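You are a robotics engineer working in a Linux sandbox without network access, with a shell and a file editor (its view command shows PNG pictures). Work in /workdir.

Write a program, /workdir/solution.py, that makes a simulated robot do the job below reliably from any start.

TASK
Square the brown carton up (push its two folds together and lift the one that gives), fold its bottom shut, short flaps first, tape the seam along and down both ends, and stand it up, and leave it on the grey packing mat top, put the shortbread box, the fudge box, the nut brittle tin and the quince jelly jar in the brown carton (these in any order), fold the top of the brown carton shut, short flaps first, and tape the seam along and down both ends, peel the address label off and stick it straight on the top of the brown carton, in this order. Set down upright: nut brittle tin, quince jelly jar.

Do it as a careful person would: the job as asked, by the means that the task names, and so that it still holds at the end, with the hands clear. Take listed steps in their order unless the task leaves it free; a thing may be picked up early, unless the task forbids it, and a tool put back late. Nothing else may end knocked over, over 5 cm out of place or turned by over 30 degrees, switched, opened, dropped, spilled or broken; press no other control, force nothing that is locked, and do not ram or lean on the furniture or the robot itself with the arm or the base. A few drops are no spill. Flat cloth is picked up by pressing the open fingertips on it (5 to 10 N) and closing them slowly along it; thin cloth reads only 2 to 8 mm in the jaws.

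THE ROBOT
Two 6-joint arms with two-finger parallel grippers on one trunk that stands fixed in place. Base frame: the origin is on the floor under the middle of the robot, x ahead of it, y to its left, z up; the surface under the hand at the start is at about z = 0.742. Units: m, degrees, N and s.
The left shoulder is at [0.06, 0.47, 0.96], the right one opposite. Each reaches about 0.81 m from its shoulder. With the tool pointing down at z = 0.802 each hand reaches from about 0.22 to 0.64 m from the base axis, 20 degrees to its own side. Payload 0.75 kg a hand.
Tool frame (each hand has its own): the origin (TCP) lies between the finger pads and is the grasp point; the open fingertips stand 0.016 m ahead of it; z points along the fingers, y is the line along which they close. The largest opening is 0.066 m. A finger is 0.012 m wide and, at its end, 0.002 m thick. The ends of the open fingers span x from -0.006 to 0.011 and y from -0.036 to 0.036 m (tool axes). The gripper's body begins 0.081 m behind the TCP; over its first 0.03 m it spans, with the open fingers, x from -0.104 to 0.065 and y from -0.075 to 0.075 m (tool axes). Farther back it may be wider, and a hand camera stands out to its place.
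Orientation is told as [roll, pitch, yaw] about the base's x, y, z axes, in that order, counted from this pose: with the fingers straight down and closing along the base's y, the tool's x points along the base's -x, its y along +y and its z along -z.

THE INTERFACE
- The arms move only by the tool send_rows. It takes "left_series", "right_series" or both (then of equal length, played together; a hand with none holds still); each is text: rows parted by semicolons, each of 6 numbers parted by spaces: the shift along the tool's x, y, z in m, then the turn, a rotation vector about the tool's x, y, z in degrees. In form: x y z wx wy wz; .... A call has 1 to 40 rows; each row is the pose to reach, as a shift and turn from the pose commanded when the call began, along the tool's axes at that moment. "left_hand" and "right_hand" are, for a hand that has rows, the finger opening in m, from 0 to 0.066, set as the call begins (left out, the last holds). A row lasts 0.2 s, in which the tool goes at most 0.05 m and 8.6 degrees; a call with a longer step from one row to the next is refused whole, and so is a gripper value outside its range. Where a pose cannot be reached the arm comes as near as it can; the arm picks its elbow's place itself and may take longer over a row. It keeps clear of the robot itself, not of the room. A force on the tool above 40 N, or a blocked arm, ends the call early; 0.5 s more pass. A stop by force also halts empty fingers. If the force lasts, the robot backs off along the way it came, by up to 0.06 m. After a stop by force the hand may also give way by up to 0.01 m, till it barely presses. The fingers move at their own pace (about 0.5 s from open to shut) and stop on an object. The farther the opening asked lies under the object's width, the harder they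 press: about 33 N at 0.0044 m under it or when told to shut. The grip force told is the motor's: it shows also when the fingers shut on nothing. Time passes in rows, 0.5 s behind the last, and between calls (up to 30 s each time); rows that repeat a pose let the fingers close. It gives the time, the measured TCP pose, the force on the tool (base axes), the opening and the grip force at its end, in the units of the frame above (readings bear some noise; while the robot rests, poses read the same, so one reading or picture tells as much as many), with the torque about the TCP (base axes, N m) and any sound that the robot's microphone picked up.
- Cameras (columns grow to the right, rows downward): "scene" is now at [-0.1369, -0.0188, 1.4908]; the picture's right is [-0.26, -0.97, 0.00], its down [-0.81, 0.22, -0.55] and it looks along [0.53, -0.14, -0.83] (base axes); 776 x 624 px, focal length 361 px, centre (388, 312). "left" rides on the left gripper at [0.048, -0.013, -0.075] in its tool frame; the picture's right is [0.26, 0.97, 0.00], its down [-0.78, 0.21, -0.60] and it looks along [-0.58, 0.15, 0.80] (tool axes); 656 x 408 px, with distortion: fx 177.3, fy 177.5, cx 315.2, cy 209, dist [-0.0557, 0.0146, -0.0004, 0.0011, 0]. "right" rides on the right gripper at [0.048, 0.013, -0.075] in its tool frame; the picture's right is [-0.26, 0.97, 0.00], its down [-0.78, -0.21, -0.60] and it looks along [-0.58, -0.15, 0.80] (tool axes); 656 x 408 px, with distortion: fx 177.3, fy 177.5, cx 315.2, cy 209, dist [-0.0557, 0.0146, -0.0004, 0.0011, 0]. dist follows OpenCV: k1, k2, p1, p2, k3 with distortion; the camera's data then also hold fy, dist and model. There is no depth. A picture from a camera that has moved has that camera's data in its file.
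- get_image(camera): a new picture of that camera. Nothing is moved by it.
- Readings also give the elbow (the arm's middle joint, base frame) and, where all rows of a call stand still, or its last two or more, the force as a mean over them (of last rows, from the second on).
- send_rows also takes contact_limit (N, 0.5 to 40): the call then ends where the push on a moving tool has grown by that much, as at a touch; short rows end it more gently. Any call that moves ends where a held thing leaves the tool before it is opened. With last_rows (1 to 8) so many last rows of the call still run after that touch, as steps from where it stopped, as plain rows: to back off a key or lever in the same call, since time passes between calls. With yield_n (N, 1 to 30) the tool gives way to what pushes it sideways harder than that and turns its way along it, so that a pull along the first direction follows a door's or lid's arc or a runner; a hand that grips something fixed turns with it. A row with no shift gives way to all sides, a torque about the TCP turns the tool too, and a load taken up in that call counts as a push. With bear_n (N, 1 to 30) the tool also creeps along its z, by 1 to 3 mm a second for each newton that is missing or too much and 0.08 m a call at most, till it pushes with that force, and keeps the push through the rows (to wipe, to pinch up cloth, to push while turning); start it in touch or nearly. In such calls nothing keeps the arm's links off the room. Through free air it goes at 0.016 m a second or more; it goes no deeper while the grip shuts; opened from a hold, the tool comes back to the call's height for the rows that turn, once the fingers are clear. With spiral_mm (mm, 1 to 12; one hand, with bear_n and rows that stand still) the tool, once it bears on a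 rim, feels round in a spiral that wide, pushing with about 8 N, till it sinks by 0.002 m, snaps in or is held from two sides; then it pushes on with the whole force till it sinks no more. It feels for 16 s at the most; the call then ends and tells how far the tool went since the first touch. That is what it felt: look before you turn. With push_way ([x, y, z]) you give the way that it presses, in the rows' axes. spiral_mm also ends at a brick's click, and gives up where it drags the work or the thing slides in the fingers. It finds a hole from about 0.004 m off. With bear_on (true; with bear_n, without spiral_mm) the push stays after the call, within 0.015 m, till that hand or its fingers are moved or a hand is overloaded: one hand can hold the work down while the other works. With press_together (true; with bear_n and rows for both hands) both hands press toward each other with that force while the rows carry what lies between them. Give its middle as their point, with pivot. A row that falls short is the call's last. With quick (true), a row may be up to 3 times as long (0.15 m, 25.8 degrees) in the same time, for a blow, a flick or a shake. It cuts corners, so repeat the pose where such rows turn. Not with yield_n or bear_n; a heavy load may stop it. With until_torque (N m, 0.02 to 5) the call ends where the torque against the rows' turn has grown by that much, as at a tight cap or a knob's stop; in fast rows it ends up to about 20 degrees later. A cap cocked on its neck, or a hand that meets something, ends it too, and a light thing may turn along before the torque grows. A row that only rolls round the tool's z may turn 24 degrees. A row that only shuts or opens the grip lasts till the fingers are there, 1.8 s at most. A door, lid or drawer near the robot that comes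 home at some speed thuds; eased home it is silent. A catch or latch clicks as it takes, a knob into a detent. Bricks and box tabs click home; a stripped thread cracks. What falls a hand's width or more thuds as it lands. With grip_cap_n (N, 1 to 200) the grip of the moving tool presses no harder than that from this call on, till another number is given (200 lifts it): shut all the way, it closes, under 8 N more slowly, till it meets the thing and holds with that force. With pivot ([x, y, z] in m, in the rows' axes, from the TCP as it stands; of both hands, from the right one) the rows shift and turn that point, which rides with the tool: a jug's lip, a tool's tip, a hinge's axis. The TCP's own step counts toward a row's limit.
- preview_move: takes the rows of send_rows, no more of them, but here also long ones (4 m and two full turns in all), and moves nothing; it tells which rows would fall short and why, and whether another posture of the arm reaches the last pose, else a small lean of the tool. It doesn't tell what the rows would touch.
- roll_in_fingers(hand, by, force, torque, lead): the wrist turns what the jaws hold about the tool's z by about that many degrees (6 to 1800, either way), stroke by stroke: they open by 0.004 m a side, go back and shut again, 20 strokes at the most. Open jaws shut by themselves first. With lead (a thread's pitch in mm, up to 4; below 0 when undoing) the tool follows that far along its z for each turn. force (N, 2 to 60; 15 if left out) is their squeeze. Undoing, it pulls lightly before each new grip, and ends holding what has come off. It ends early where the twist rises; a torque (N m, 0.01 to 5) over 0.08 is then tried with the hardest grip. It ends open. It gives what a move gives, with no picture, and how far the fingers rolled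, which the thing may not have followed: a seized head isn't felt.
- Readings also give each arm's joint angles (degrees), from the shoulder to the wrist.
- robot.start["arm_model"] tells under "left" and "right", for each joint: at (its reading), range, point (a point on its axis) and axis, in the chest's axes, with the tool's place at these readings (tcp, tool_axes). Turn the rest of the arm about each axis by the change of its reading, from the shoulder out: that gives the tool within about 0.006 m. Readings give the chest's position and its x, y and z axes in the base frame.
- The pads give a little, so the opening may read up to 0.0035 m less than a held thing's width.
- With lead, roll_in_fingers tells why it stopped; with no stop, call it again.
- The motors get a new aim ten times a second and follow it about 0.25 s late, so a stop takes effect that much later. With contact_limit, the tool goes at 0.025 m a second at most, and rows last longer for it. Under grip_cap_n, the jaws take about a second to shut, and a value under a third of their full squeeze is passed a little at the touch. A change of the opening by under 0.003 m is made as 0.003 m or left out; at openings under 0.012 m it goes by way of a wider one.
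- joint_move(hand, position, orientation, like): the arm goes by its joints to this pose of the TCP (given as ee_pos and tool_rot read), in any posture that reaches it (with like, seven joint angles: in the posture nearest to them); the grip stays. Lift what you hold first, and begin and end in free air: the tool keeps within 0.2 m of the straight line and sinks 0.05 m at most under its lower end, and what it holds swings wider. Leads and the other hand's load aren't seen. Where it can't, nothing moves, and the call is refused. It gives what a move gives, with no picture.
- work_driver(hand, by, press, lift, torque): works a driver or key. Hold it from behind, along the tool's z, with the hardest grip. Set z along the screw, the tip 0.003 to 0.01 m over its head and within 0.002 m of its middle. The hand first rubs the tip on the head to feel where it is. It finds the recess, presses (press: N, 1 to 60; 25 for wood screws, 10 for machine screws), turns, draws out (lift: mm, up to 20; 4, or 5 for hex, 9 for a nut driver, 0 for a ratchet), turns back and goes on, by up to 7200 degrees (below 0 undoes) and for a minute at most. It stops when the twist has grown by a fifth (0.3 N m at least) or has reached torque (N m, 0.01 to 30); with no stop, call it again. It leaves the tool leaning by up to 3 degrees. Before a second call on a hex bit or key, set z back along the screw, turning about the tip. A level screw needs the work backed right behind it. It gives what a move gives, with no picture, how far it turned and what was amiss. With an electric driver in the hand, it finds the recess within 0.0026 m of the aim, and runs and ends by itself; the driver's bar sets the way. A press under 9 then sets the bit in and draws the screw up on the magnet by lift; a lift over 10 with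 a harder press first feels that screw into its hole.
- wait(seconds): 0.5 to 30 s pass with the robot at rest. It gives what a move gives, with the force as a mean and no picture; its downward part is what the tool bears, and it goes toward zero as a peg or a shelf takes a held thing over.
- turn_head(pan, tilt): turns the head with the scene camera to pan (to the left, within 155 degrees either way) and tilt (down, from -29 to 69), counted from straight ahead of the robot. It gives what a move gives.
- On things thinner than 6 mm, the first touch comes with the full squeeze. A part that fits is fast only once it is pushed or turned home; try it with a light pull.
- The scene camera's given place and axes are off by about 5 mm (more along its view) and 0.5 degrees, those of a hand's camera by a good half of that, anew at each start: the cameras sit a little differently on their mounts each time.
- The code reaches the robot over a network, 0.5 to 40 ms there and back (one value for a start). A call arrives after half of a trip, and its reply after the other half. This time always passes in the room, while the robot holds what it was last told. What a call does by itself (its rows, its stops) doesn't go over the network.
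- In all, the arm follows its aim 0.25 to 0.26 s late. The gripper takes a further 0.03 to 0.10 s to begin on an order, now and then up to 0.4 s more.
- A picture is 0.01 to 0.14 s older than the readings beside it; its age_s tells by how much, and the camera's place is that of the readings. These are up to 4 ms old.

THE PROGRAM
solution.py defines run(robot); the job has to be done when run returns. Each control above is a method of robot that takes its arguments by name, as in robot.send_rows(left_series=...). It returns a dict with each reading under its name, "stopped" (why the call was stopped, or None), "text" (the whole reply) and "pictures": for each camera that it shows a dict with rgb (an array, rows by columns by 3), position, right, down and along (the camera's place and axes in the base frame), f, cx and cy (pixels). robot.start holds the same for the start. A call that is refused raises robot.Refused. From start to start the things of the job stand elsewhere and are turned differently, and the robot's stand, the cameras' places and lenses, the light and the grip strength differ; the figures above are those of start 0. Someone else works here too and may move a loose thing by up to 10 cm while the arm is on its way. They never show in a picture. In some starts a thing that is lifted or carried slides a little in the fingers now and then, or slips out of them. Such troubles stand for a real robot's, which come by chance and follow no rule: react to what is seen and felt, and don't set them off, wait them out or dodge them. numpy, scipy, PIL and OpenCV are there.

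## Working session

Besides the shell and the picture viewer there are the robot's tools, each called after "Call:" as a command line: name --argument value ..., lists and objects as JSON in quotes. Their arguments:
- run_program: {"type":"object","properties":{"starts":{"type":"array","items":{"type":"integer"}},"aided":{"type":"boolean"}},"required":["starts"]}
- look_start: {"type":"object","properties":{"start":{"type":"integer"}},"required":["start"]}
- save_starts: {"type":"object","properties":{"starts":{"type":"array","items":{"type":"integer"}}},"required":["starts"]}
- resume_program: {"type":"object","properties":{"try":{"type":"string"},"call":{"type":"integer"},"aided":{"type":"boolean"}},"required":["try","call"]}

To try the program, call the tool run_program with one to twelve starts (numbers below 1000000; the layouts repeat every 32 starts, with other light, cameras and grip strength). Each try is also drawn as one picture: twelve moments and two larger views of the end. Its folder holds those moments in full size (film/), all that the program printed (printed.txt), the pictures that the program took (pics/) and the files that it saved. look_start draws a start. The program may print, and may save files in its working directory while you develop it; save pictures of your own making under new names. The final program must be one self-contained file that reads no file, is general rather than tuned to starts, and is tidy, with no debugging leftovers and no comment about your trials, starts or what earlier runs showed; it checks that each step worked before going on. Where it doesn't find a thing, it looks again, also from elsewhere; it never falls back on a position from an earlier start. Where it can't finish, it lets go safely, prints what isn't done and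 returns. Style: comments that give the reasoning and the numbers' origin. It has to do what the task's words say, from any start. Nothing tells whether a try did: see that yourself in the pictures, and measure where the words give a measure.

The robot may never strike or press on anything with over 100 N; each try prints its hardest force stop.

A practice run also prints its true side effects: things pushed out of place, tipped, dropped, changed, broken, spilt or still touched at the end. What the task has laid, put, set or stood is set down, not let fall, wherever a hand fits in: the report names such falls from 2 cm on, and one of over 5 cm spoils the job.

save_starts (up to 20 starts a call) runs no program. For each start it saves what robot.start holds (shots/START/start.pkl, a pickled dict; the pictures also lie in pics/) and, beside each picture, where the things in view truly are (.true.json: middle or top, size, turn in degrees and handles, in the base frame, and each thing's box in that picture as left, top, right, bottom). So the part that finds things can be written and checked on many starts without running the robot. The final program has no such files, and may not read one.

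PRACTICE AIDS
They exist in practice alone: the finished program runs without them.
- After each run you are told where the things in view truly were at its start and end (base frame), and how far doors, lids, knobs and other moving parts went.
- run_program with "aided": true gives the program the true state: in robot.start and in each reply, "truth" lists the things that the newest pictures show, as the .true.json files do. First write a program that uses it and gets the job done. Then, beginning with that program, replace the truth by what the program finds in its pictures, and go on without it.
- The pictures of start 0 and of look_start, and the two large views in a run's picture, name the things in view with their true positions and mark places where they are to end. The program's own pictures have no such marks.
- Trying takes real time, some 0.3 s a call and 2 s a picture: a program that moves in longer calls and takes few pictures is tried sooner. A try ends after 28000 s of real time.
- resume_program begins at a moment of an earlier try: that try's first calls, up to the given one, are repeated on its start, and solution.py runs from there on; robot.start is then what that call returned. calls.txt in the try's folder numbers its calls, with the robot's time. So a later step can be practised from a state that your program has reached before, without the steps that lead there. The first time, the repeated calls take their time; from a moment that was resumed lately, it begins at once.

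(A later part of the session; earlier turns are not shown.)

Call:
run_program --starts '[8,18,23,2,3,4,6,7,9,11,12,13]' --aided true

```text
start 8: the program ran to its end; ended at 177 s after 123 calls; force stops 0; side effects: parcel gun is still touched; picture: runs/078_start8/film.png
truly, at the start (base frame, m): grey packing mat top top [0.46, -0.21, 0.741], turned -90.0 degrees; shortbread box middle [0.349, 0.14, 0.76], turned -36.0 degrees; brown carton inside top [0.387, -0.183, 0.82], turned -79.0 degrees; fudge box middle [0.334, 0.03, 0.759], turned 79.0 degrees; nut brittle tin middle [0.65, -0.124, 0.771], turned 168.0 degrees; quince jelly jar middle [0.476, 0.143, 0.769], turned -102.0 degrees; address label middle [0.581, 0.102, 0.815], turned -115.0 degrees; brown carton left bottom flap middle [0.341, -0.156, 0.75], turned to 0.0 degrees (shut 90.0, open 0.0); brown carton front bottom flap middle [0.344, -0.191, 0.743], turned to 0.0 degrees (shut 90.0, open 0.0); brown carton left wall middle [0.425, -0.14, 0.75], turned to 2.0 degrees (shut 90.0, open 0.0); brown carton back bottom flap middle [0.373, -0.338, 0.752], turned to 0.0 degrees (shut 90.0, open 0.0); brown carton back wall middle [0.46, -0.321, 0.752], turned to 178.0 degrees (shut 90.0, open 0.0); brown carton left top flap middle [0.508, -0.123, 0.75], turned to 0.0 degrees (shut 90.0, open 0.0); brown carton front top flap middle [0.518, -0.157, 0.743], turned to 0.0 degrees (shut 90.0, open 0.0); brown carton back top flap middle [0.547, -0.304, 0.752], turned to 0.0 degrees (shut 90.0, open 0.0); label feeder middle [0.605, 0.091, 0.777], turned -115.0 degrees
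truly, at the end (base frame, m): brown carton middle [0.431, -0.174, 0.743], turned -79.0 degrees; grey packing mat top top [0.46, -0.21, 0.741], turned -90.0 degrees; shortbread box middle [0.349, 0.14, 0.76], turned -36.0 degrees; brown carton inside top [0.387, -0.183, 0.82], turned -79.0 degrees; fudge box middle [0.334, 0.03, 0.759], turned 79.0 degrees; nut brittle tin middle [0.65, -0.124, 0.771], turned 168.0 degrees; quince jelly jar middle [0.476, 0.143, 0.769], turned -102.0 degrees; address label middle [0.581, 0.102, 0.815], turned -115.0 degrees; red tape gun middle [0.7, -0.22, 0.963], turned 151.0 degrees; carton leaflet middle [0.813, -0.325, 0.873], turned -94.0 degrees; brown carton back top flap middle [0.547, -0.304, 0.752], turned to 0.0 degrees (shut 90.0, open 0.0); brown carton front top flap middle [0.518, -0.157, 0.743], turned to 0.0 degrees (shut 90.0, open 0.0); brown carton left top flap middle [0.508, -0.123, 0.75], turned to 0.0 degrees (shut 90.0, open 0.0); brown carton back wall middle [0.46, -0.321, 0.752], turned to 178.0 degrees (shut 90.0, open 0.0); brown carton left wall middle [0.425, -0.14, 0.75], turned to 2.0 degrees (shut 90.0, open 0.0); label feeder middle [0.605, 0.091, 0.777], turned -115.0 degrees
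truly, parts that move: brown carton left bottom flap turns from 90 (shut) to 0 (open) degrees: 0 at the start, 0 to 0 on the way, 0 at the end; brown carton front bottom flap turns from 90 (shut) to 0 (open) degrees: 0 at the start, 0 to 0 on the way, 0 at the end; brown carton left wall turns from 90 (shut) to 0 (open) degrees: 2 at the start, 2 to 2 on the way, 2 at the end; brown carton back bottom flap turns from 90 (shut) to 0 (open) degrees: 0 at the start, 0 to 0 on the way, 0 at the end; brown carton back wall turns from 90 (shut) to 0 (open) degrees: 178 at the start, 178 to 178 on the way, 178 at the end; brown carton left top flap turns from 90 (shut) to 0 (open) degrees: 0 at the start, 0 to 0 on the way, 0 at the end; brown carton front top flap turns from 90 (shut) to 0 (open) degrees: 0 at the start, 0 to 0 on the way, 0 at the end; brown carton back top flap turns from 90 (shut) to 0 (open) degrees: 0 at the start, 0 to 0 on the way, 0 at the end

start 18: the program ran to its end; ended at 148 s after 101 calls; force stops 0; side effects: parcel gun is still touched; picture: runs/078_start18/film.png
truly, at the start (base frame, m): grey packing mat top top [0.51, -0.21, 0.741], turned -90.0 degrees; shortbread box middle [0.41, 0.175, 0.76], turned 162.0 degrees; brown carton inside top [0.492, -0.185, 0.82], turned -96.0 degrees; fudge box middle [0.386, 0.062, 0.758], turned 44.0 degrees; nut brittle tin middle [0.485, 0.064, 0.771], turned -71.0 degrees; quince jelly jar middle [0.532, 0.142, 0.769], turned -74.0 degrees; address label middle [0.661, 0.126, 0.815], turned -91.0 degrees; brown carton back bottom flap middle [0.433, -0.33, 0.752], turned to 0.0 degrees (shut 90.0, open 0.0); brown carton back wall middle [0.522, -0.338, 0.752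], turned to 178.0 degrees (shut 90.0, open 0.0); brown carton back top flap middle [0.61, -0.347, 0.752], turned to 0.0 degrees (shut 90.0, open 0.0); brown carton front bottom flap middle [0.448, -0.181, 0.743], turned to 0.0 degrees (shut 90.0, open 0.0); brown carton left bottom flap middle [0.455, -0.146, 0.75], turned to 0.0 degrees (shut 90.0, open 0.0); brown carton left wall middle [0.54, -0.154, 0.75], turned to 2.0 degrees (shut 90.0, open 0.0); red tape gun middle [0.509, -0.539, 0.769], turned 11.0 degrees; brown carton front top flap middle [0.625, -0.198, 0.743], turned to 0.0 degrees (shut 90.0, open 0.0); brown carton left top flap middle [0.624, -0.162, 0.75], turned to 0.0 degrees (shut 90.0, open 0.0)
truly, at the end (base frame, m): grey packing mat top top [0.51, -0.21, 0.741], turned -90.0 degrees; shortbread box middle [0.41, 0.175, 0.76], turned 162.0 degrees; brown carton inside top [0.492, -0.185, 0.82], turned -96.0 degrees; fudge box middle [0.386, 0.062, 0.758], turned 44.0 degrees; nut brittle tin middle [0.485, 0.064, 0.771], turned -71.0 degrees; quince jelly jar middle [0.532, 0.142, 0.769], turned -74.0 degrees; address label middle [0.661, 0.126, 0.815], turned -91.0 degrees; red tape gun middle [0.699, -0.225, 0.968], turned 159.0 degrees; carton leaflet middle [0.859, -0.224, 0.873], turned -78.0 degrees; brown carton left top flap middle [0.624, -0.162, 0.75], turned to 0.0 degrees (shut 90.0, open 0.0); brown carton back top flap middle [0.61, -0.347, 0.752], turned to 0.0 degrees (shut 90.0, open 0.0); brown carton left wall middle [0.54, -0.154, 0.75], turned to 2.0 degrees (shut 90.0, open 0.0); brown carton back wall middle [0.522, -0.338, 0.752], turned to 178.0 degrees (shut 90.0, open 0.0); brown carton left bottom flap middle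 [0.455, -0.146, 0.75], turned to 0.0 degrees (shut 90.0, open 0.0); brown carton front bottom flap middle [0.448, -0.181, 0.743], turned to 0.0 degrees (shut 90.0, open 0.0); brown carton back bottom flap middle [0.433, -0.33, 0.752], turned to 0.0 degrees (shut 90.0, open 0.0)
truly, parts that move: brown carton back bottom flap turns from 90 (shut) to 0 (open) degrees: 0 at the start, 0 to 0 on the way, 0 at the end; brown carton back wall turns from 90 (shut) to 0 (open) degrees: 178 at the start, 178 to 178 on the way, 178 at the end; brown carton back top flap turns from 90 (shut) to 0 (open) degrees: 0 at the start, 0 to 0 on the way, 0 at the end; brown carton front bottom flap turns from 90 (shut) to 0 (open) degrees: 0 at the start, 0 to 0 on the way, 0 at the end; brown carton left bottom flap turns from 90 (shut) to 0 (open) degrees: 0 at the start, 0 to 0 on the way, 0 at the end; brown carton left wall turns from 90 (shut) to 0 (open) degrees: 2 at the start, 2 to 2 on the way, 2 at the end; brown carton front top flap turns from 90 (shut) to 0 (open) degrees: 0 at the start, 0 to 0 on the way, 0 at the end; brown carton left top flap turns from 90 (shut) to 0 (open) degrees: 0 at the start, 0 to 0 on the way, 0 at the end

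start 23: the program ran to its end; ended at 160 s after 114 calls; force stops 0; side effects: parcel gun is still touched; picture: runs/078_start23/film.png
truly, at the start (base frame, m): grey packing mat top top [0.51, -0.06, 0.741], turned -90.0 degrees; shortbread box middle [0.437, 0.335, 0.76], turned 176.0 degrees; brown carton inside top [0.457, -0.053, 0.82], turned -97.0 degrees; fudge box middle [0.385, 0.235, 0.758], turned 139.0 degrees; nut brittle tin middle [0.523, 0.219, 0.771], turned 6.0 degrees; quince jelly jar middle [0.558, 0.329, 0.769], turned -101.0 degrees; address label middle [0.655, 0.234, 0.815], turned -77.0 degrees; brown carton front bottom flap middle [0.413, -0.048, 0.743], turned to 0.0 degrees (shut 90.0, open 0.0); brown carton left bottom flap middle [0.421, -0.013, 0.75], turned to 0.0 degrees (shut 90.0, open 0.0); brown carton back bottom flap middle [0.394, -0.196, 0.752], turned to 0.0 degrees (shut 90.0, open 0.0); brown carton left wall middle [0.505, -0.024, 0.75], turned to 2.0 degrees (shut 90.0, open 0.0); brown carton back wall middle [0.482, -0.207, 0.752], turned to 178.0 degrees (shut 90.0, open 0.0); brown carton left top flap middle [0.59, -0.034, 0.75], turned to 0.0 degrees (shut 90.0, open 0.0); brown carton front top flap middle [0.589, -0.07, 0.743], turned to 0.0 degrees (shut 90.0, open 0.0); brown carton back top flap middle [0.571, -0.218, 0.752], turned to 0.0 degrees (shut 90.0, open 0.0); label feeder middle [0.68, 0.24, 0.777], turned -77.0 degrees
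truly, at the end (base frame, m): brown carton middle [0.501, -0.059, 0.743], turned -97.0 degrees; grey packing mat top top [0.51, -0.06, 0.741], turned -90.0 degrees; shortbread box middle [0.437, 0.335, 0.76], turned 176.0 degrees; brown carton inside top [0.457, -0.053, 0.82], turned -97.0 degrees; fudge box middle [0.385, 0.235, 0.758], turned 139.0 degrees; nut brittle tin middle [0.523, 0.219, 0.771], turned 6.0 degrees; quince jelly jar middle [0.558, 0.329, 0.769], turned -101.0 degrees; address label middle [0.655, 0.234, 0.815], turned -77.0 degrees; red tape gun middle [0.697, -0.223, 0.969], turned 160.0 degrees; carton leaflet middle [0.835, -0.118, 0.873], turned -85.0 degrees; brown carton back top flap middle [0.571, -0.218, 0.752], turned to 0.0 degrees (shut 90.0, open 0.0); brown carton front top flap middle [0.589, -0.07, 0.743], turned to 0.0 degrees (shut 90.0, open 0.0); brown carton left top flap middle [0.59, -0.034, 0.75], turned to 0.0 degrees (shut 90.0, open 0.0); brown carton back wall middle [0.482, -0.207, 0.752], turned to 178.0 degrees (shut 90.0, open 0.0); brown carton left wall middle [0.505, -0.024, 0.75], turned to 2.0 degrees (shut 90.0, open 0.0); brown carton back bottom flap middle [0.394, -0.196, 0.752], turned to 0.0 degrees (shut 90.0, open 0.0)
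truly, parts that move: brown carton front bottom flap turns from 90 (shut) to 0 (open) degrees: 0 at the start, 0 to 0 on the way, 0 at the end; brown carton left bottom flap turns from 90 (shut) to 0 (open) degrees: 0 at the start, 0 to 0 on the way, 0 at the end; brown carton back bottom flap turns from 90 (shut) to 0 (open) degrees: 0 at the start, 0 to 0 on the way, 0 at the end; brown carton left wall turns from 90 (shut) to 0 (open) degrees: 2 at the start, 2 to 2 on the way, 2 at the end; brown carton back wall turns from 90 (shut) to 0 (open) degrees: 178 at the start, 178 to 178 on the way, 178 at the end; brown carton left top flap turns from 90 (shut) to 0 (open) degrees: 0 at the start, 0 to 0 on the way, 0 at the end; brown carton front top flap turns from 90 (shut) to 0 (open) degrees: 0 at the start, 0 to 0 on the way, 0 at the end; brown carton back top flap turns from 90 (shut) to 0 (open) degrees: 0 at the start, 0 to 0 on the way, 0 at the end

start 2: the program ran to its end; ended at 163 s after 117 calls; force stops 0; side effects: parcel gun is still touched; picture: runs/078_start2/film.png
truly, at the start (base frame, m): grey packing mat top top [0.46, -0.16, 0.741], turned -90.0 degrees; shortbread box middle [0.354, 0.215, 0.76], turned -160.0 degrees; brown carton inside top [0.437, -0.097, 0.82], turned -112.0 degrees; fudge box middle [0.351, 0.11, 0.758], turned -158.0 degrees; nut brittle tin middle [0.451, 0.101, 0.771], turned 3.0 degrees; quince jelly jar middle [0.484, 0.214, 0.769], turned -100.0 degrees; address label middle [0.598, 0.142, 0.815], turned -112.0 degrees; brown carton back bottom flap middle [0.341, -0.22, 0.752], turned to 0.0 degrees (shut 90.0, open 0.0); brown carton front bottom flap middle [0.396, -0.081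, 0.743], turned to 0.0 degrees (shut 90.0, open 0.0); brown carton back wall middle [0.424, -0.253, 0.752], turned to 178.0 degrees (shut 90.0, open 0.0); brown carton left bottom flap middle [0.413, -0.049, 0.75], turned to 0.0 degrees (shut 90.0, open 0.0); label feeder middle [0.622, 0.132, 0.777], turned -112.0 degrees; brown carton left wall middle [0.492, -0.081, 0.75], turned to 2.0 degrees (shut 90.0, open 0.0); brown carton back top flap middle [0.506, -0.285, 0.752], turned to 0.0 degrees (shut 90.0, open 0.0); brown carton front top flap middle [0.561, -0.146, 0.743], turned to 0.0 degrees (shut 90.0, open 0.0); brown carton left top flap middle [0.571, -0.112, 0.75], turned to 0.0 degrees (shut 90.0, open 0.0)
truly, at the end (base frame, m): brown carton middle [0.479, -0.113, 0.743], turned -112.0 degrees; grey packing mat top top [0.46, -0.16, 0.741], turned -90.0 degrees; shortbread box middle [0.354, 0.215, 0.76], turned -160.0 degrees; brown carton inside top [0.437, -0.097, 0.82], turned -112.0 degrees; fudge box middle [0.351, 0.11, 0.758], turned -158.0 degrees; nut brittle tin middle [0.451, 0.101, 0.771], turned 3.0 degrees; quince jelly jar middle [0.484, 0.214, 0.769], turned -100.0 degrees; address label middle [0.598, 0.142, 0.815], turned -112.0 degrees; red tape gun middle [0.696, -0.232, 1.01], turned 151.0 degrees; carton leaflet middle [0.824, -0.22, 0.873], turned -87.0 degrees; brown carton front top flap middle [0.561, -0.146, 0.743], turned to 0.0 degrees (shut 90.0, open 0.0); brown carton left top flap middle [0.571, -0.112, 0.75], turned to 0.0 degrees (shut 90.0, open 0.0); brown carton back top flap middle [0.506, -0.285, 0.752], turned to 0.0 degrees (shut 90.0, open 0.0); brown carton left wall middle [0.492, -0.081, 0.75], turned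 to 2.0 degrees (shut 90.0, open 0.0); brown carton back wall middle [0.424, -0.253, 0.752], turned to 178.0 degrees (shut 90.0, open 0.0)
truly, parts that move: brown carton back bottom flap turns from 90 (shut) to 0 (open) degrees: 0 at the start, 0 to 0 on the way, 0 at the end; brown carton front bottom flap turns from 90 (shut) to 0 (open) degrees: 0 at the start, 0 to 0 on the way, 0 at the end; brown carton back wall turns from 90 (shut) to 0 (open) degrees: 178 at the start, 178 to 178 on the way, 178 at the end; brown carton left bottom flap turns from 90 (shut) to 0 (open) degrees: 0 at the start, 0 to 0 on the way, 0 at the end; brown carton left wall turns from 90 (shut) to 0 (open) degrees: 2 at the start, 2 to 2 on the way, 2 at the end; brown carton back top flap turns from 90 (shut) to 0 (open) degrees: 0 at the start, 0 to 0 on the way, 0 at the end; brown carton front top flap turns from 90 (shut) to 0 (open) degrees: 0 at the start, 0 to 0 on the way, 0 at the end; brown carton left top flap turns from 90 (shut) to 0 (open) degrees: 0 at the start, 0 to 0 on the way, 0 at the end

start 3: the program ran to its end; ended at 161 s after 111 calls; force stops 0; side effects: parcel gun is still touched; picture: runs/078_start3/film.png
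truly, at the start (base frame, m): grey packing mat top top [0.46, -0.11, 0.741], turned -90.0 degrees; shortbread box middle [0.375, 0.25, 0.76], turned -2.0 degrees; brown carton inside top [0.415, -0.035, 0.82], turned -90.0 degrees; fudge box middle [0.316, 0.156, 0.758], turned 25.0 degrees; nut brittle tin middle [0.424, 0.127, 0.771], turned -161.0 degrees; quince jelly jar middle [0.48, 0.274, 0.769], turned -54.0 degrees; address label middle [0.58, 0.2, 0.815], turned -90.0 degrees; brown carton front bottom flap middle [0.371, -0.035, 0.743], turned to 0.0 degrees (shut 90.0, open 0.0); brown carton left bottom flap middle [0.375, 0.0, 0.75], turned to 0.0 degrees (shut 90.0, open 0.0); brown carton back bottom flap middle [0.371, -0.185, 0.752], turned to 0.0 degrees (shut 90.0, open 0.0); brown carton left wall middle [0.46, 0.0, 0.75], turned to 2.0 degrees (shut 90.0, open 0.0); brown carton back wall middle [0.46, -0.185, 0.752], turned to 178.0 degrees (shut 90.0, open 0.0); label feeder middle [0.606, 0.2, 0.777], turned -90.0 degrees; brown carton left top flap middle [0.545, 0.0, 0.75], turned to 0.0 degrees (shut 90.0, open 0.0); brown carton front top flap middle [0.549, -0.035, 0.743], turned to 0.0 degrees (shut 90.0, open 0.0); brown carton back top flap middle [0.549, -0.185, 0.752], turned to 0.0 degrees (shut 90.0, open 0.0)
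truly, at the end (base frame, m): brown carton middle [0.46, -0.035, 0.743], turned -90.0 degrees; grey packing mat top top [0.46, -0.11, 0.741], turned -90.0 degrees; shortbread box middle [0.375, 0.25, 0.76], turned -2.0 degrees; brown carton inside top [0.415, -0.035, 0.82], turned -90.0 degrees; fudge box middle [0.316, 0.156, 0.758], turned 25.0 degrees; nut brittle tin middle [0.424, 0.127, 0.771], turned -161.0 degrees; quince jelly jar middle [0.48, 0.274, 0.769], turned -54.0 degrees; address label middle [0.58, 0.2, 0.815], turned -90.0 degrees; red tape gun middle [0.696, -0.232, 1.009], turned 154.0 degrees; carton leaflet middle [0.789, -0.13, 0.873], turned -90.0 degrees; brown carton back top flap middle [0.549, -0.185, 0.752], turned to 0.0 degrees (shut 90.0, open 0.0); brown carton back wall middle [0.46, -0.185, 0.752], turned to 178.0 degrees (shut 90.0, open 0.0); brown carton front top flap middle [0.549, -0.035, 0.743], turned to 0.0 degrees (shut 90.0, open 0.0); brown carton left top flap middle [0.545, 0.0, 0.75], turned to 0.0 degrees (shut 90.0, open 0.0)
truly, parts that move: brown carton front bottom flap turns from 90 (shut) to 0 (open) degrees: 0 at the start, 0 to 0 on the way, 0 at the end; brown carton left bottom flap turns from 90 (shut) to 0 (open) degrees: 0 at the start, 0 to 0 on the way, 0 at the end; brown carton back bottom flap turns from 90 (shut) to 0 (open) degrees: 0 at the start, 0 to 0 on the way, 0 at the end; brown carton left wall turns from 90 (shut) to 0 (open) degrees: 2 at the start, 2 to 2 on the way, 2 at the end; brown carton back wall turns from 90 (shut) to 0 (open) degrees: 178 at the start, 178 to 178 on the way, 178 at the end; brown carton left top flap turns from 90 (shut) to 0 (open) degrees: 0 at the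 start, 0 to 0 on the way, 0 at the end; brown carton front top flap turns from 90 (shut) to 0 (open) degrees: 0 at the start, 0 to 0 on the way, 0 at the end; brown carton back top flap turns from 90 (shut) to 0 (open) degrees: 0 at the start, 0 to 0 on the way, 0 at the end

start 4: the program ran to its end; ended at 150 s after 102 calls; force stops 0; side effects: parcel gun is still touched; picture: runs/078_start4/film.png
truly, at the start (base frame, m): grey packing mat top top [0.46, -0.16, 0.741], turned -90.0 degrees; shortbread box middle [0.419, 0.221, 0.76], turned -85.0 degrees; brown carton inside top [0.415, -0.085, 0.82], turned -90.0 degrees; fudge box middle [0.31, 0.113, 0.758], turned 94.0 degrees; nut brittle tin middle [0.491, 0.116, 0.771], turned -117.0 degrees; quince jelly jar middle [0.486, 0.243, 0.769], turned -96.0 degrees; address label middle [0.58, 0.15, 0.815], turned -90.0 degrees; brown carton left bottom flap middle [0.375, -0.05, 0.75], turned to 0.0 degrees (shut 90.0, open 0.0); brown carton front bottom flap middle [0.371, -0.085, 0.743], turned to 0.0 degrees (shut 90.0, open 0.0); brown carton back bottom flap middle [0.371, -0.235, 0.752], turned to 0.0 degrees (shut 90.0, open 0.0); brown carton left wall middle [0.46, -0.05, 0.75], turned to 2.0 degrees (shut 90.0, open 0.0); brown carton back wall middle [0.46, -0.235, 0.752], turned to 178.0 degrees (shut 90.0, open 0.0); label feeder middle [0.606, 0.15, 0.777], turned -90.0 degrees; brown carton left top flap middle [0.545, -0.05, 0.75], turned to 0.0 degrees (shut 90.0, open 0.0); brown carton front top flap middle [0.549, -0.085, 0.743], turned to 0.0 degrees (shut 90.0, open 0.0)
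truly, at the end (base frame, m): brown carton middle [0.46, -0.085, 0.743], turned -90.0 degrees; grey packing mat top top [0.46, -0.16, 0.741], turned -90.0 degrees; shortbread box middle [0.419, 0.221, 0.76], turned -85.0 degrees; brown carton inside top [0.415, -0.085, 0.82], turned -90.0 degrees; fudge box middle [0.31, 0.113, 0.758], turned 94.0 degrees; nut brittle tin middle [0.491, 0.116, 0.771], turned -117.0 degrees; quince jelly jar middle [0.486, 0.243, 0.769], turned -96.0 degrees; address label middle [0.58, 0.15, 0.815], turned -90.0 degrees; red tape gun middle [0.693, -0.231, 1.011], turned 160.0 degrees; carton leaflet middle [0.789, -0.18, 0.873], turned -90.0 degrees; brown carton back top flap middle [0.549, -0.235, 0.752], turned to 0.0 degrees (shut 90.0, open 0.0); brown carton front top flap middle [0.549, -0.085, 0.743], turned to 0.0 degrees (shut 90.0, open 0.0); brown carton left top flap middle [0.545, -0.05, 0.75], turned to 0.0 degrees (shut 90.0, open 0.0); brown carton back wall middle [0.46, -0.235, 0.752], turned to 178.0 degrees (shut 90.0, open 0.0); brown carton left wall middle [0.46, -0.05, 0.75], turned to 2.0 degrees (shut 90.0, open 0.0)
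truly, parts that move: brown carton left bottom flap turns from 90 (shut) to 0 (open) degrees: 0 at the start, 0 to 0 on the way, 0 at the end; brown carton front bottom flap turns from 90 (shut) to 0 (open) degrees: 0 at the start, 0 to 0 on the way, 0 at the end; brown carton back bottom flap turns from 90 (shut) to 0 (open) degrees: 0 at the start, 0 to 0 on the way, 0 at the end; brown carton left wall turns from 90 (shut) to 0 (open) degrees: 2 at the start, 2 to 2 on the way, 2 at the end; brown carton back wall turns from 90 (shut) to 0 (open) degrees: 178 at the start, 178 to 178 on the way, 178 at the end; brown carton left top flap turns from 90 (shut) to 0 (open) degrees: 0 at the start, 0 to 0 on the way, 0 at the end; brown carton front top flap turns from 90 (shut) to 0 (open) degrees: 0 at the start, 0 to 0 on the way, 0 at the end; brown carton back top flap turns from 90 (shut) to 0 (open) degrees: 0 at the start, 0 to 0 on the way, 0 at the end

start 6: the program ran to its end; ended at 154 s after 105 calls; force stops 0; side effects: parcel gun is still touched; picture: runs/078_start6/film.png
truly, at the start (base frame, m): grey packing mat top top [0.46, -0.16, 0.741], turned -90.0 degrees; shortbread box middle [0.341, 0.221, 0.76], turned -4.0 degrees; brown carton inside top [0.409, -0.163, 0.82], turned -90.0 degrees; fudge box middle [0.34, 0.136, 0.758], turned -78.0 degrees; nut brittle tin middle [0.426, 0.112, 0.771], turned -116.0 degrees; quince jelly jar middle [0.438, 0.198, 0.769], turned -2.0 degrees; address label middle [0.565, 0.181, 0.815], turned -120.0 degrees; brown carton left bottom flap middle [0.369, -0.128, 0.75], turned to 0.0 degrees (shut 90.0, open 0.0); brown carton front bottom flap middle [0.365, -0.163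, 0.743], turned to 0.0 degrees (shut 90.0, open 0.0); brown carton left wall middle [0.454, -0.128, 0.75], turned to 2.0 degrees (shut 90.0, open 0.0); brown carton back bottom flap middle [0.365, -0.313, 0.752], turned to 0.0 degrees (shut 90.0, open 0.0); brown carton left top flap middle [0.539, -0.128, 0.75], turned to 0.0 degrees (shut 90.0, open 0.0); brown carton back wall middle [0.454, -0.313, 0.752], turned to 178.0 degrees (shut 90.0, open 0.0); brown carton front top flap middle [0.543, -0.164, 0.743], turned to 0.0 degrees (shut 90.0, open 0.0); label feeder middle [0.588, 0.167, 0.777], turned -120.0 degrees
truly, at the end (base frame, m): brown carton middle [0.454, -0.164, 0.743], turned -90.0 degrees; grey packing mat top top [0.46, -0.16, 0.741], turned -90.0 degrees; shortbread box middle [0.341, 0.221, 0.76], turned -4.0 degrees; brown carton inside top [0.409, -0.163, 0.82], turned -90.0 degrees; fudge box middle [0.34, 0.136, 0.758], turned -78.0 degrees; nut brittle tin middle [0.426, 0.112, 0.771], turned -116.0 degrees; quince jelly jar middle [0.438, 0.198, 0.769], turned -2.0 degrees; address label middle [0.565, 0.181, 0.815], turned -120.0 degrees; red tape gun middle [0.702, -0.229, 0.966], turned 159.0 degrees; carton leaflet middle [0.827, -0.245, 0.873], turned -90.0 degrees; brown carton back top flap middle [0.543, -0.313, 0.752], turned to 0.0 degrees (shut 90.0, open 0.0); brown carton front top flap middle [0.543, -0.164, 0.743], turned to 0.0 degrees (shut 90.0, open 0.0); brown carton left top flap middle [0.539, -0.128, 0.75], turned to 0.0 degrees (shut 90.0, open 0.0); brown carton back wall middle [0.454, -0.313, 0.752], turned to 178.0 degrees (shut 90.0, open 0.0); brown carton left wall middle [0.454, -0.128, 0.75], turned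 to 2.0 degrees (shut 90.0, open 0.0)
truly, parts that move: brown carton left bottom flap turns from 90 (shut) to 0 (open) degrees: 0 at the start, 0 to 0 on the way, 0 at the end; brown carton front bottom flap turns from 90 (shut) to 0 (open) degrees: 0 at the start, 0 to 0 on the way, 0 at the end; brown carton left wall turns from 90 (shut) to 0 (open) degrees: 2 at the start, 2 to 2 on the way, 2 at the end; brown carton back bottom flap turns from 90 (shut) to 0 (open) degrees: 0 at the start, 0 to 0 on the way, 0 at the end; brown carton left top flap turns from 90 (shut) to 0 (open) degrees: 0 at the start, 0 to 0 on the way, 0 at the end; brown carton back wall turns from 90 (shut) to 0 (open) degrees: 178 at the start, 178 to 178 on the way, 178 at the end; brown carton front top flap turns from 90 (shut) to 0 (open) degrees: 0 at the start, 0 to 0 on the way, 0 at the end; brown carton back top flap turns from 90 (shut) to 0 (open) degrees: 0 at the start, 0 to 0 on the way, 0 at the end

start 7: the program ran to its end; ended at 170 s after 117 calls; force stops 0; side effects: parcel gun is still touched; picture: runs/078_start7/film.png
truly, at the start (base frame, m): brown carton middle [0.421, -0.17, 0.743], turned -78.0 degrees; grey packing mat top top [0.46, -0.16, 0.741], turned -90.0 degrees; shortbread box middle [0.354, 0.208, 0.76], turned 159.0 degrees; brown carton inside top [0.378, -0.179, 0.82], turned -78.0 degrees; fudge box middle [0.318, 0.104, 0.758], turned 132.0 degrees; nut brittle tin middle [0.464, 0.105, 0.771], turned -107.0 degrees; quince jelly jar middle [0.472, 0.207, 0.769], turned -131.0 degrees; address label middle [0.59, 0.17, 0.815], turned -76.0 degrees; brown carton front bottom flap middle [0.334, -0.188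, 0.743], turned to 0.0 degrees (shut 90.0, open 0.0); brown carton left bottom flap middle [0.331, -0.153, 0.75], turned to 0.0 degrees (shut 90.0, open 0.0); brown carton left wall middle [0.414, -0.136, 0.75], turned to 2.0 degrees (shut 90.0, open 0.0); brown carton back bottom flap middle [0.364, -0.335, 0.752], turned to 0.0 degrees (shut 90.0, open 0.0); brown carton back wall middle [0.451, -0.317, 0.752], turned to 178.0 degrees (shut 90.0, open 0.0); brown carton left top flap middle [0.497, -0.119, 0.75], turned to 0.0 degrees (shut 90.0, open 0.0); brown carton front top flap middle [0.508, -0.153, 0.743], turned to 0.0 degrees (shut 90.0, open 0.0); brown carton back top flap middle [0.538, -0.299, 0.752], turned to 0.0 degrees (shut 90.0, open 0.0)
truly, at the end (base frame, m): brown carton middle [0.421, -0.17, 0.743], turned -78.0 degrees; grey packing mat top top [0.46, -0.16, 0.741], turned -90.0 degrees; shortbread box middle [0.354, 0.208, 0.76], turned 159.0 degrees; brown carton inside top [0.378, -0.179, 0.82], turned -78.0 degrees; fudge box middle [0.318, 0.104, 0.758], turned 132.0 degrees; nut brittle tin middle [0.464, 0.105, 0.771], turned -107.0 degrees; quince jelly jar middle [0.472, 0.207, 0.769], turned -131.0 degrees; address label middle [0.59, 0.17, 0.815], turned -76.0 degrees; red tape gun middle [0.694, -0.23, 1.007], turned 146.0 degrees; carton leaflet middle [0.804, -0.181, 0.873], turned -87.0 degrees; brown carton back top flap middle [0.538, -0.299, 0.752], turned to 0.0 degrees (shut 90.0, open 0.0); brown carton front top flap middle [0.508, -0.153, 0.743], turned to 0.0 degrees (shut 90.0, open 0.0); brown carton left top flap middle [0.497, -0.119, 0.75], turned to 0.0 degrees (shut 90.0, open 0.0); brown carton back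 wall middle [0.451, -0.317, 0.752], turned to 178.0 degrees (shut 90.0, open 0.0); brown carton left wall middle [0.414, -0.136, 0.75], turned to 2.0 degrees (shut 90.0, open 0.0)
truly, parts that move: brown carton front bottom flap turns from 90 (shut) to 0 (open) degrees: 0 at the start, 0 to 0 on the way, 0 at the end; brown carton left bottom flap turns from 90 (shut) to 0 (open) degrees: 0 at the start, 0 to 0 on the way, 0 at the end; brown carton left wall turns from 90 (shut) to 0 (open) degrees: 2 at the start, 2 to 2 on the way, 2 at the end; brown carton back bottom flap turns from 90 (shut) to 0 (open) degrees: 0 at the start, 0 to 0 on the way, 0 at the end; brown carton back wall turns from 90 (shut) to 0 (open) degrees: 178 at the start, 178 to 178 on the way, 178 at the end; brown carton left top flap turns from 90 (shut) to 0 (open) degrees: 0 at the start, 0 to 0 on the way, 0 at the end; brown carton front top flap turns from 90 (shut) to 0 (open) degrees: 0 at the start, 0 to 0 on the way, 0 at the end; brown carton back top flap turns from 90 (shut) to 0 (open) degrees: 0 at the start, 0 to 0 on the way, 0 at the end

start 9: the program ran to its end; ended at 158 s after 108 calls; force stops 0; side effects: parcel gun is still touched; picture: runs/078_start9/film.png
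truly, at the start (base frame, m): grey packing mat top top [0.46, -0.16, 0.741], turned -90.0 degrees; shortbread box middle [0.394, 0.217, 0.76], turned -14.0 degrees; brown carton inside top [0.402, -0.089, 0.82], turned -102.0 degrees; fudge box middle [0.386, 0.114, 0.758], turned 2.0 degrees; nut brittle tin middle [0.486, 0.123, 0.771], turned -175.0 degrees; quince jelly jar middle [0.505, 0.209, 0.769], turned 135.0 degrees; address label middle [0.662, 0.126, 0.815], turned -72.0 degrees; brown carton left bottom flap middle [0.37, -0.046, 0.75], turned to 0.0 degrees (shut 90.0, open 0.0); brown carton front bottom flap middle [0.359, -0.08, 0.743], turned to 0.0 degrees (shut 90.0, open 0.0); brown carton back bottom flap middle [0.329, -0.227, 0.752], turned to 0.0 degrees (shut 90.0, open 0.0); brown carton left wall middle [0.453, -0.064, 0.75], turned to 2.0 degrees (shut 90.0, open 0.0); brown carton back wall middle [0.416, -0.245, 0.752], turned to 178.0 degrees (shut 90.0, open 0.0); brown carton left top flap middle [0.536, -0.081, 0.75], turned to 0.0 degrees (shut 90.0, open 0.0); brown carton front top flap middle [0.533, -0.116, 0.743], turned to 0.0 degrees (shut 90.0, open 0.0); brown carton back top flap middle [0.503, -0.263, 0.752], turned to 0.0 degrees (shut 90.0, open 0.0); label feeder middle [0.687, 0.134, 0.777], turned -72.0 degrees
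truly, at the end (base frame, m): brown carton middle [0.446, -0.098, 0.743], turned -102.0 degrees; grey packing mat top top [0.46, -0.16, 0.741], turned -90.0 degrees; shortbread box middle [0.394, 0.217, 0.76], turned -14.0 degrees; brown carton inside top [0.402, -0.089, 0.82], turned -102.0 degrees; fudge box middle [0.386, 0.114, 0.758], turned 2.0 degrees; nut brittle tin middle [0.486, 0.123, 0.771], turned -175.0 degrees; quince jelly jar middle [0.505, 0.209, 0.769], turned 135.0 degrees; address label middle [0.662, 0.126, 0.815], turned -72.0 degrees; red tape gun middle [0.699, -0.228, 0.967], turned 161.0 degrees; carton leaflet middle [0.808, -0.186, 0.873], turned -89.0 degrees; brown carton back top flap middle [0.503, -0.263, 0.752], turned to 0.0 degrees (shut 90.0, open 0.0); brown carton front top flap middle [0.533, -0.116, 0.743], turned to 0.0 degrees (shut 90.0, open 0.0); brown carton left top flap middle [0.536, -0.081, 0.75], turned to 0.0 degrees (shut 90.0, open 0.0); brown carton back wall middle [0.416, -0.245, 0.752], turned to 178.0 degrees (shut 90.0, open 0.0); brown carton left wall middle [0.453, -0.064, 0.75], turned to 2.0 degrees (shut 90.0, open 0.0); label feeder middle [0.687, 0.134, 0.777], turned -72.0 degrees
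truly, parts that move: brown carton left bottom flap turns from 90 (shut) to 0 (open) degrees: 0 at the start, 0 to 0 on the way, 0 at the end; brown carton front bottom flap turns from 90 (shut) to 0 (open) degrees: 0 at the start, 0 to 0 on the way, 0 at the end; brown carton back bottom flap turns from 90 (shut) to 0 (open) degrees: 0 at the start, 0 to 0 on the way, 0 at the end; brown carton left wall turns from 90 (shut) to 0 (open) degrees: 2 at the start, 2 to 2 on the way, 2 at the end; brown carton back wall turns from 90 (shut) to 0 (open) degrees: 178 at the start, 178 to 178 on the way, 178 at the end; brown carton left top flap turns from 90 (shut) to 0 (open) degrees: 0 at the start, 0 to 0 on the way, 0 at the end; brown carton front top flap turns from 90 (shut) to 0 (open) degrees: 0 at the start, 0 to 0 on the way, 0 at the end; brown carton back top flap turns from 90 (shut) to 0 (open) degrees: 0 at the start, 0 to 0 on the way, 0 at the end

start 11: the program ran to its end; ended at 145 s after 102 calls; force stops 0; side effects: parcel gun is still touched; picture: runs/078_start11/film.png
truly, at the start (base frame, m): brown carton middle [0.344, -0.169, 0.743], turned -90.0 degrees; grey packing mat top top [0.41, -0.21, 0.741], turned -90.0 degrees; shortbread box middle [0.306, 0.15, 0.76], turned -89.0 degrees; brown carton inside top [0.3, -0.168, 0.82], turned -90.0 degrees; fudge box middle [0.296, 0.048, 0.758], turned 10.0 degrees; nut brittle tin middle [0.47, 0.077, 0.771], turned -167.0 degrees; quince jelly jar middle [0.454, 0.181, 0.769], turned -62.0 degrees; address label middle [0.604, 0.111, 0.815], turned -64.0 degrees; brown carton back wall middle [0.344, -0.318, 0.752], turned to 178.0 degrees (shut 90.0, open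 0.0); brown carton left wall middle [0.345, -0.133, 0.75], turned to 2.0 degrees (shut 90.0, open 0.0); brown carton back bottom flap middle [0.255, -0.318, 0.752], turned to 0.0 degrees (shut 90.0, open 0.0); brown carton back top flap middle [0.433, -0.319, 0.752], turned to 0.0 degrees (shut 90.0, open 0.0); brown carton front bottom flap middle [0.256, -0.168, 0.743], turned to 0.0 degrees (shut 90.0, open 0.0); brown carton front top flap middle [0.433, -0.169, 0.743], turned to 0.0 degrees (shut 90.0, open 0.0); brown carton left bottom flap middle [0.26, -0.133, 0.75], turned to 0.0 degrees (shut 90.0, open 0.0); brown carton left top flap middle [0.43, -0.134, 0.75], turned to 0.0 degrees (shut 90.0, open 0.0)
truly, at the end (base frame, m): brown carton middle [0.344, -0.169, 0.743], turned -90.0 degrees; grey packing mat top top [0.41, -0.21, 0.741], turned -90.0 degrees; shortbread box middle [0.306, 0.15, 0.76], turned -89.0 degrees; brown carton inside top [0.3, -0.168, 0.82], turned -90.0 degrees; fudge box middle [0.296, 0.048, 0.758], turned 10.0 degrees; nut brittle tin middle [0.47, 0.077, 0.771], turned -167.0 degrees; quince jelly jar middle [0.454, 0.181, 0.769], turned -62.0 degrees; address label middle [0.604, 0.111, 0.815], turned -64.0 degrees; red tape gun middle [0.691, -0.232, 1.008], turned 154.0 degrees; carton leaflet middle [0.734, -0.21, 0.873], turned -90.0 degrees; brown carton back top flap middle [0.433, -0.319, 0.752], turned to 0.0 degrees (shut 90.0, open 0.0); brown carton front top flap middle [0.433, -0.169, 0.743], turned to 0.0 degrees (shut 90.0, open 0.0); brown carton left top flap middle [0.43, -0.134, 0.75], turned to 0.0 degrees (shut 90.0, open 0.0)
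truly, parts that move: brown carton back wall turns from 90 (shut) to 0 (open) degrees: 178 at the start, 178 to 178 on the way, 178 at the end; brown carton left wall turns from 90 (shut) to 0 (open) degrees: 2 at the start, 2 to 2 on the way, 2 at the end; brown carton back bottom flap turns from 90 (shut) to 0 (open) degrees: 0 at the start, 0 to 0 on the way, 0 at the end; brown carton back top flap turns from 90 (shut) to 0 (open) degrees: 0 at the start, 0 to 0 on the way, 0 at the end; brown carton front bottom flap turns from 90 (shut) to 0 (open) degrees: 0 at the start, 0 to 0 on the way, 0 at the end; brown carton front top flap turns from 90 (shut) to 0 (open) degrees: 0 at the start, 0 to 0 on the way, 0 at the end; brown carton left bottom flap turns from 90 (shut) to 0 (open) degrees: 0 at the start, 0 to 0 on the way, 0 at the end; brown carton left top flap turns from 90 (shut) to 0 (open) degrees: 0 at the start, 0 to 0 on the way, 0 at the end

start 12: the program ran to its end; ended at 179 s after 122 calls; force stops 0; side effects: parcel gun is still touched; picture: runs/078_start12/film.png
truly, at the start (base frame, m): brown carton middle [0.497, -0.113, 0.743], turned -91.0 degrees; grey packing mat top top [0.46, -0.16, 0.741], turned -90.0 degrees; shortbread box middle [0.377, 0.189, 0.76], turned -3.0 degrees; brown carton inside top [0.452, -0.112, 0.82], turned -91.0 degrees; fudge box middle [0.352, 0.114, 0.758], turned 3.0 degrees; nut brittle tin middle [0.452, 0.104, 0.771], turned -30.0 degrees; quince jelly jar middle [0.54, 0.185, 0.769], turned -13.0 degrees; address label middle [0.643, 0.137, 0.815], turned -90.0 degrees; brown carton back bottom flap middle [0.406, -0.262, 0.752], turned to 0.0 degrees (shut 90.0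, open 0.0); brown carton front bottom flap middle [0.408, -0.112, 0.743], turned to 0.0 degrees (shut 90.0, open 0.0); brown carton left bottom flap middle [0.412, -0.077, 0.75], turned to 0.0 degrees (shut 90.0, open 0.0); brown carton back wall middle [0.495, -0.262, 0.752], turned to 178.0 degrees (shut 90.0, open 0.0); brown carton left wall middle [0.497, -0.077, 0.75], turned to 2.0 degrees (shut 90.0, open 0.0); brown carton back top flap middle [0.584, -0.263, 0.752], turned to 0.0 degrees (shut 90.0, open 0.0); brown carton left top flap middle [0.582, -0.078, 0.75], turned to 0.0 degrees (shut 90.0, open 0.0); brown carton front top flap middle [0.585, -0.113, 0.743], turned to 0.0 degrees (shut 90.0, open 0.0)
truly, at the end (base frame, m): brown carton middle [0.497, -0.113, 0.743], turned -91.0 degrees; grey packing mat top top [0.46, -0.16, 0.741], turned -90.0 degrees; shortbread box middle [0.377, 0.189, 0.76], turned -3.0 degrees; brown carton inside top [0.452, -0.112, 0.82], turned -91.0 degrees; fudge box middle [0.352, 0.114, 0.758], turned 3.0 degrees; nut brittle tin middle [0.452, 0.104, 0.771], turned -30.0 degrees; quince jelly jar middle [0.54, 0.185, 0.769], turned -13.0 degrees; address label middle [0.643, 0.137, 0.815], turned -90.0 degrees; red tape gun middle [0.694, -0.224, 0.968], turned 153.0 degrees; carton leaflet middle [0.797, -0.151, 0.873], turned -89.0 degrees; brown carton back top flap middle [0.584, -0.263, 0.752], turned to 0.0 degrees (shut 90.0, open 0.0); brown carton front top flap middle [0.585, -0.113, 0.743], turned to 0.0 degrees (shut 90.0, open 0.0); brown carton left top flap middle [0.582, -0.078, 0.75], turned to 0.0 degrees (shut 90.0, open 0.0); brown carton back wall middle [0.495, -0.262, 0.752], turned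 to 178.0 degrees (shut 90.0, open 0.0); brown carton left wall middle [0.497, -0.077, 0.75], turned to 2.0 degrees (shut 90.0, open 0.0); brown carton back bottom flap middle [0.406, -0.262, 0.752], turned to 0.0 degrees (shut 90.0, open 0.0)
truly, parts that move: brown carton back bottom flap turns from 90 (shut) to 0 (open) degrees: 0 at the start, 0 to 0 on the way, 0 at the end; brown carton front bottom flap turns from 90 (shut) to 0 (open) degrees: 0 at the start, 0 to 0 on the way, 0 at the end; brown carton left bottom flap turns from 90 (shut) to 0 (open) degrees: 0 at the start, 0 to 0 on the way, 0 at the end; brown carton back wall turns from 90 (shut) to 0 (open) degrees: 178 at the start, 178 to 178 on the way, 178 at the end; brown carton left wall turns from 90 (shut) to 0 (open) degrees: 2 at the start, 2 to 2 on the way, 2 at the end; brown carton back top flap turns from 90 (shut) to 0 (open) degrees: 0 at the start, 0 to 0 on the way, 0 at the end; brown carton left top flap turns from 90 (shut) to 0 (open) degrees: 0 at the start, 0 to 0 on the way, 0 at the end; brown carton front top flap turns from 90 (shut) to 0 (open) degrees: 0 at the start, 0 to 0 on the way, 0 at the end

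start 13: the program ran to its end; ended at 152 s after 111 calls; force stops 0; side effects: parcel gun is still touched; picture: runs/078_start13/film.png
truly, at the start (base frame, m): brown carton middle [0.397, -0.229, 0.743], turned -102.0 degrees; grey packing mat top top [0.41, -0.21, 0.741], turned -90.0 degrees; shortbread box middle [0.353, 0.153, 0.76], turned 164.0 degrees; brown carton inside top [0.353, -0.219, 0.82], turned -102.0 degrees; fudge box middle [0.33, 0.039, 0.758], turned -1.0 degrees; nut brittle tin middle [0.604, -0.072, 0.771], turned 38.0 degrees; quince jelly jar middle [0.472, 0.066, 0.769], turned -98.0 degrees; address label middle [0.584, 0.116, 0.815], turned -82.0 degrees; brown carton front top flap middle [0.484, -0.247, 0.743], turned to 0.0 degrees (shut 90.0, open 0.0); brown carton left top flap middle [0.487, -0.212, 0.75], turned to 0.0 degrees (shut 90.0, open 0.0); brown carton left wall middle [0.404, -0.194, 0.75], turned to 2.0 degrees (shut 90.0, open 0.0); brown carton back top flap middle [0.452, -0.394, 0.752], turned to 0.0 degrees (shut 90.0, open 0.0); brown carton back wall middle [0.366, -0.375, 0.752], turned to 178.0 degrees (shut 90.0, open 0.0); brown carton left bottom flap middle [0.321, -0.177, 0.75], turned to 0.0 degrees (shut 90.0, open 0.0); brown carton front bottom flap middle [0.31, -0.21, 0.743], turned to 0.0 degrees (shut 90.0, open 0.0); brown carton back bottom flap middle [0.279, -0.357, 0.752], turned to 0.0 degrees (shut 90.0, open 0.0)
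truly, at the end (base frame, m): brown carton middle [0.396, -0.228, 0.743], turned -103.0 degrees; grey packing mat top top [0.41, -0.21, 0.741], turned -90.0 degrees; shortbread box middle [0.353, 0.153, 0.76], turned 164.0 degrees; brown carton inside top [0.353, -0.218, 0.82], turned -103.0 degrees; fudge box middle [0.33, 0.039, 0.758], turned -1.0 degrees; nut brittle tin middle [0.604, -0.072, 0.771], turned 38.0 degrees; quince jelly jar middle [0.472, 0.066, 0.769], turned -98.0 degrees; address label middle [0.584, 0.116, 0.815], turned -82.0 degrees; red tape gun middle [0.692, -0.236, 1.01], turned 157.0 degrees; carton leaflet middle [0.768, -0.296, 0.873], turned -93.0 degrees; brown carton left top flap middle [0.487, -0.212, 0.75], turned to 0.0 degrees (shut 90.0, open 0.0); brown carton front top flap middle [0.483, -0.247, 0.743], turned to 0.0 degrees (shut 90.0, open 0.0); brown carton back top flap middle [0.45, -0.394, 0.752], turned to 0.0 degrees (shut 90.0, open 0.0); brown carton left wall middle [0.404, -0.194, 0.75], turned to 2.0 degrees (shut 90.0, open 0.0)
truly, parts that move: brown carton front top flap turns from 90 (shut) to 0 (open) degrees: 0 at the start, 0 to 0 on the way, 0 at the end; brown carton left top flap turns from 90 (shut) to 0 (open) degrees: 0 at the start, 0 to 0 on the way, 0 at the end; brown carton left wall turns from 90 (shut) to 0 (open) degrees: 2 at the start, 2 to 2 on the way, 2 at the end; brown carton back top flap turns from 90 (shut) to 0 (open) degrees: 0 at the start, 0 to 0 on the way, 0 at the end; brown carton back wall turns from 90 (shut) to 0 (open) degrees: 178 at the start, 178 to 178 on the way, 178 at the end; brown carton left bottom flap turns from 90 (shut) to 0 (open) degrees: 0 at the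 start, 0 to 0 on the way, 0 at the end; brown carton front bottom flap turns from 90 (shut) to 0 (open) degrees: 0 at the start, 0 to 0 on the way, 0 at the end; brown carton back bottom flap turns from 90 (shut) to 0 (open) degrees: 0 at the start, 0 to 0 on the way, 0 at the end
```

```bash
cd /workdir; for s in 8 18 23 2 3 4 6 7 9 11 12 13; do echo "$s: $(grep '^load' runs/078_start$s/log.txt | awk '{printf "%s:%s ", $2, $4}')"; done; grep '^load' runs/078_start18/log.txt | tail -5
```

```text
8: 1.20:41 1.23:41 1.26:41 1.30:42 1.33:41 1.37:41 1.40:41 1.44:40 1.47:40 1.50:40 1.54:41 1.57:39 1.61:-3 
18: 1.19:42 1.22:40 1.26:42 1.29:42 1.32:41 1.36:41 1.39:40 1.43:42 1.46:41 1.49:38 1.53:39 1.56:40 1.60:-1 
23: 1.19:41 1.22:41 1.26:41 1.30:40 1.33:42 1.36:42 1.39:41 1.43:42 1.47:41 1.50:40 1.54:41 1.57:40 1.60:-1 
2: 1.19:41 1.22:42 1.26:41 1.29:42 1.33:41 1.36:42 1.40:41 1.43:40 1.46:40 1.50:40 1.53:39 1.57:41 1.60:40 
3: 1.19:42 1.23:42 1.26:39 1.29:42 1.33:40 1.36:41 1.39:41 1.43:40 1.46:40 1.50:40 1.53:39 1.57:40 1.60:40 
4: 1.18:41 1.22:41 1.25:41 1.29:42 1.32:42 1.36:41 1.39:41 1.42:41 1.46:42 1.49:41 1.53:40 1.56:41 1.60:40 
6: 1.19:41 1.23:42 1.26:41 1.29:41 1.33:41 1.36:40 1.40:41 1.43:40 1.46:40 1.50:40 1.53:40 1.57:39 1.60:-5 
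7: 1.20:41 1.23:41 1.27:41 1.30:41 1.33:42 1.37:41 1.40:41 1.43:39 1.47:41 1.50:41 1.54:41 1.57:40 1.61:39 
9: 1.19:42 1.22:42 1.26:41 1.29:42 1.32:41 1.36:42 1.40:42 1.43:40 1.46:40 1.50:41 1.53:42 1.56:42 1.60:-2 
11: 1.19:41 1.23:41 1.26:41 1.30:39 1.33:40 1.36:41 1.40:40 1.43:42 1.47:41 1.50:41 1.54:39 1.57:38 1.60:38 
12: 1.19:41 1.23:42 1.26:41 1.29:41 1.33:41 1.36:40 1.40:41 1.43:39 1.46:40 1.50:40 1.53:40 1.57:40 1.60:-3 
13: 1.20:42 1.24:41 1.27:42 1.30:42 1.34:42 1.37:41 1.41:41 1.44:40 1.47:39 1.51:41 1.54:40 1.58:41 1.61:39 
load 1.46 rise 41 dq2 -4.2 e [1 1 -13] F [1 0 -9] [11 38 90 -39 -63 58]
load 1.49 rise 38 dq2 -3.9 e [1 2 -14] F [2 1 -9] [12 39 87 -39 -61 59]
load 1.53 rise 39 dq2 -3.9 e [2 1 -15] F [1 -0 -9] [12 41 83 -40 -60 60]
load 1.56 rise 40 dq2 -4.0 e [1 2 -15] F [1 0 -10] [13 44 79 -40 -58 61]
load 1.60 rise -1 dq2 -0.4 e [7 1 -56] F [17 4 -19] [13 46 75 -41 -56 62]
```

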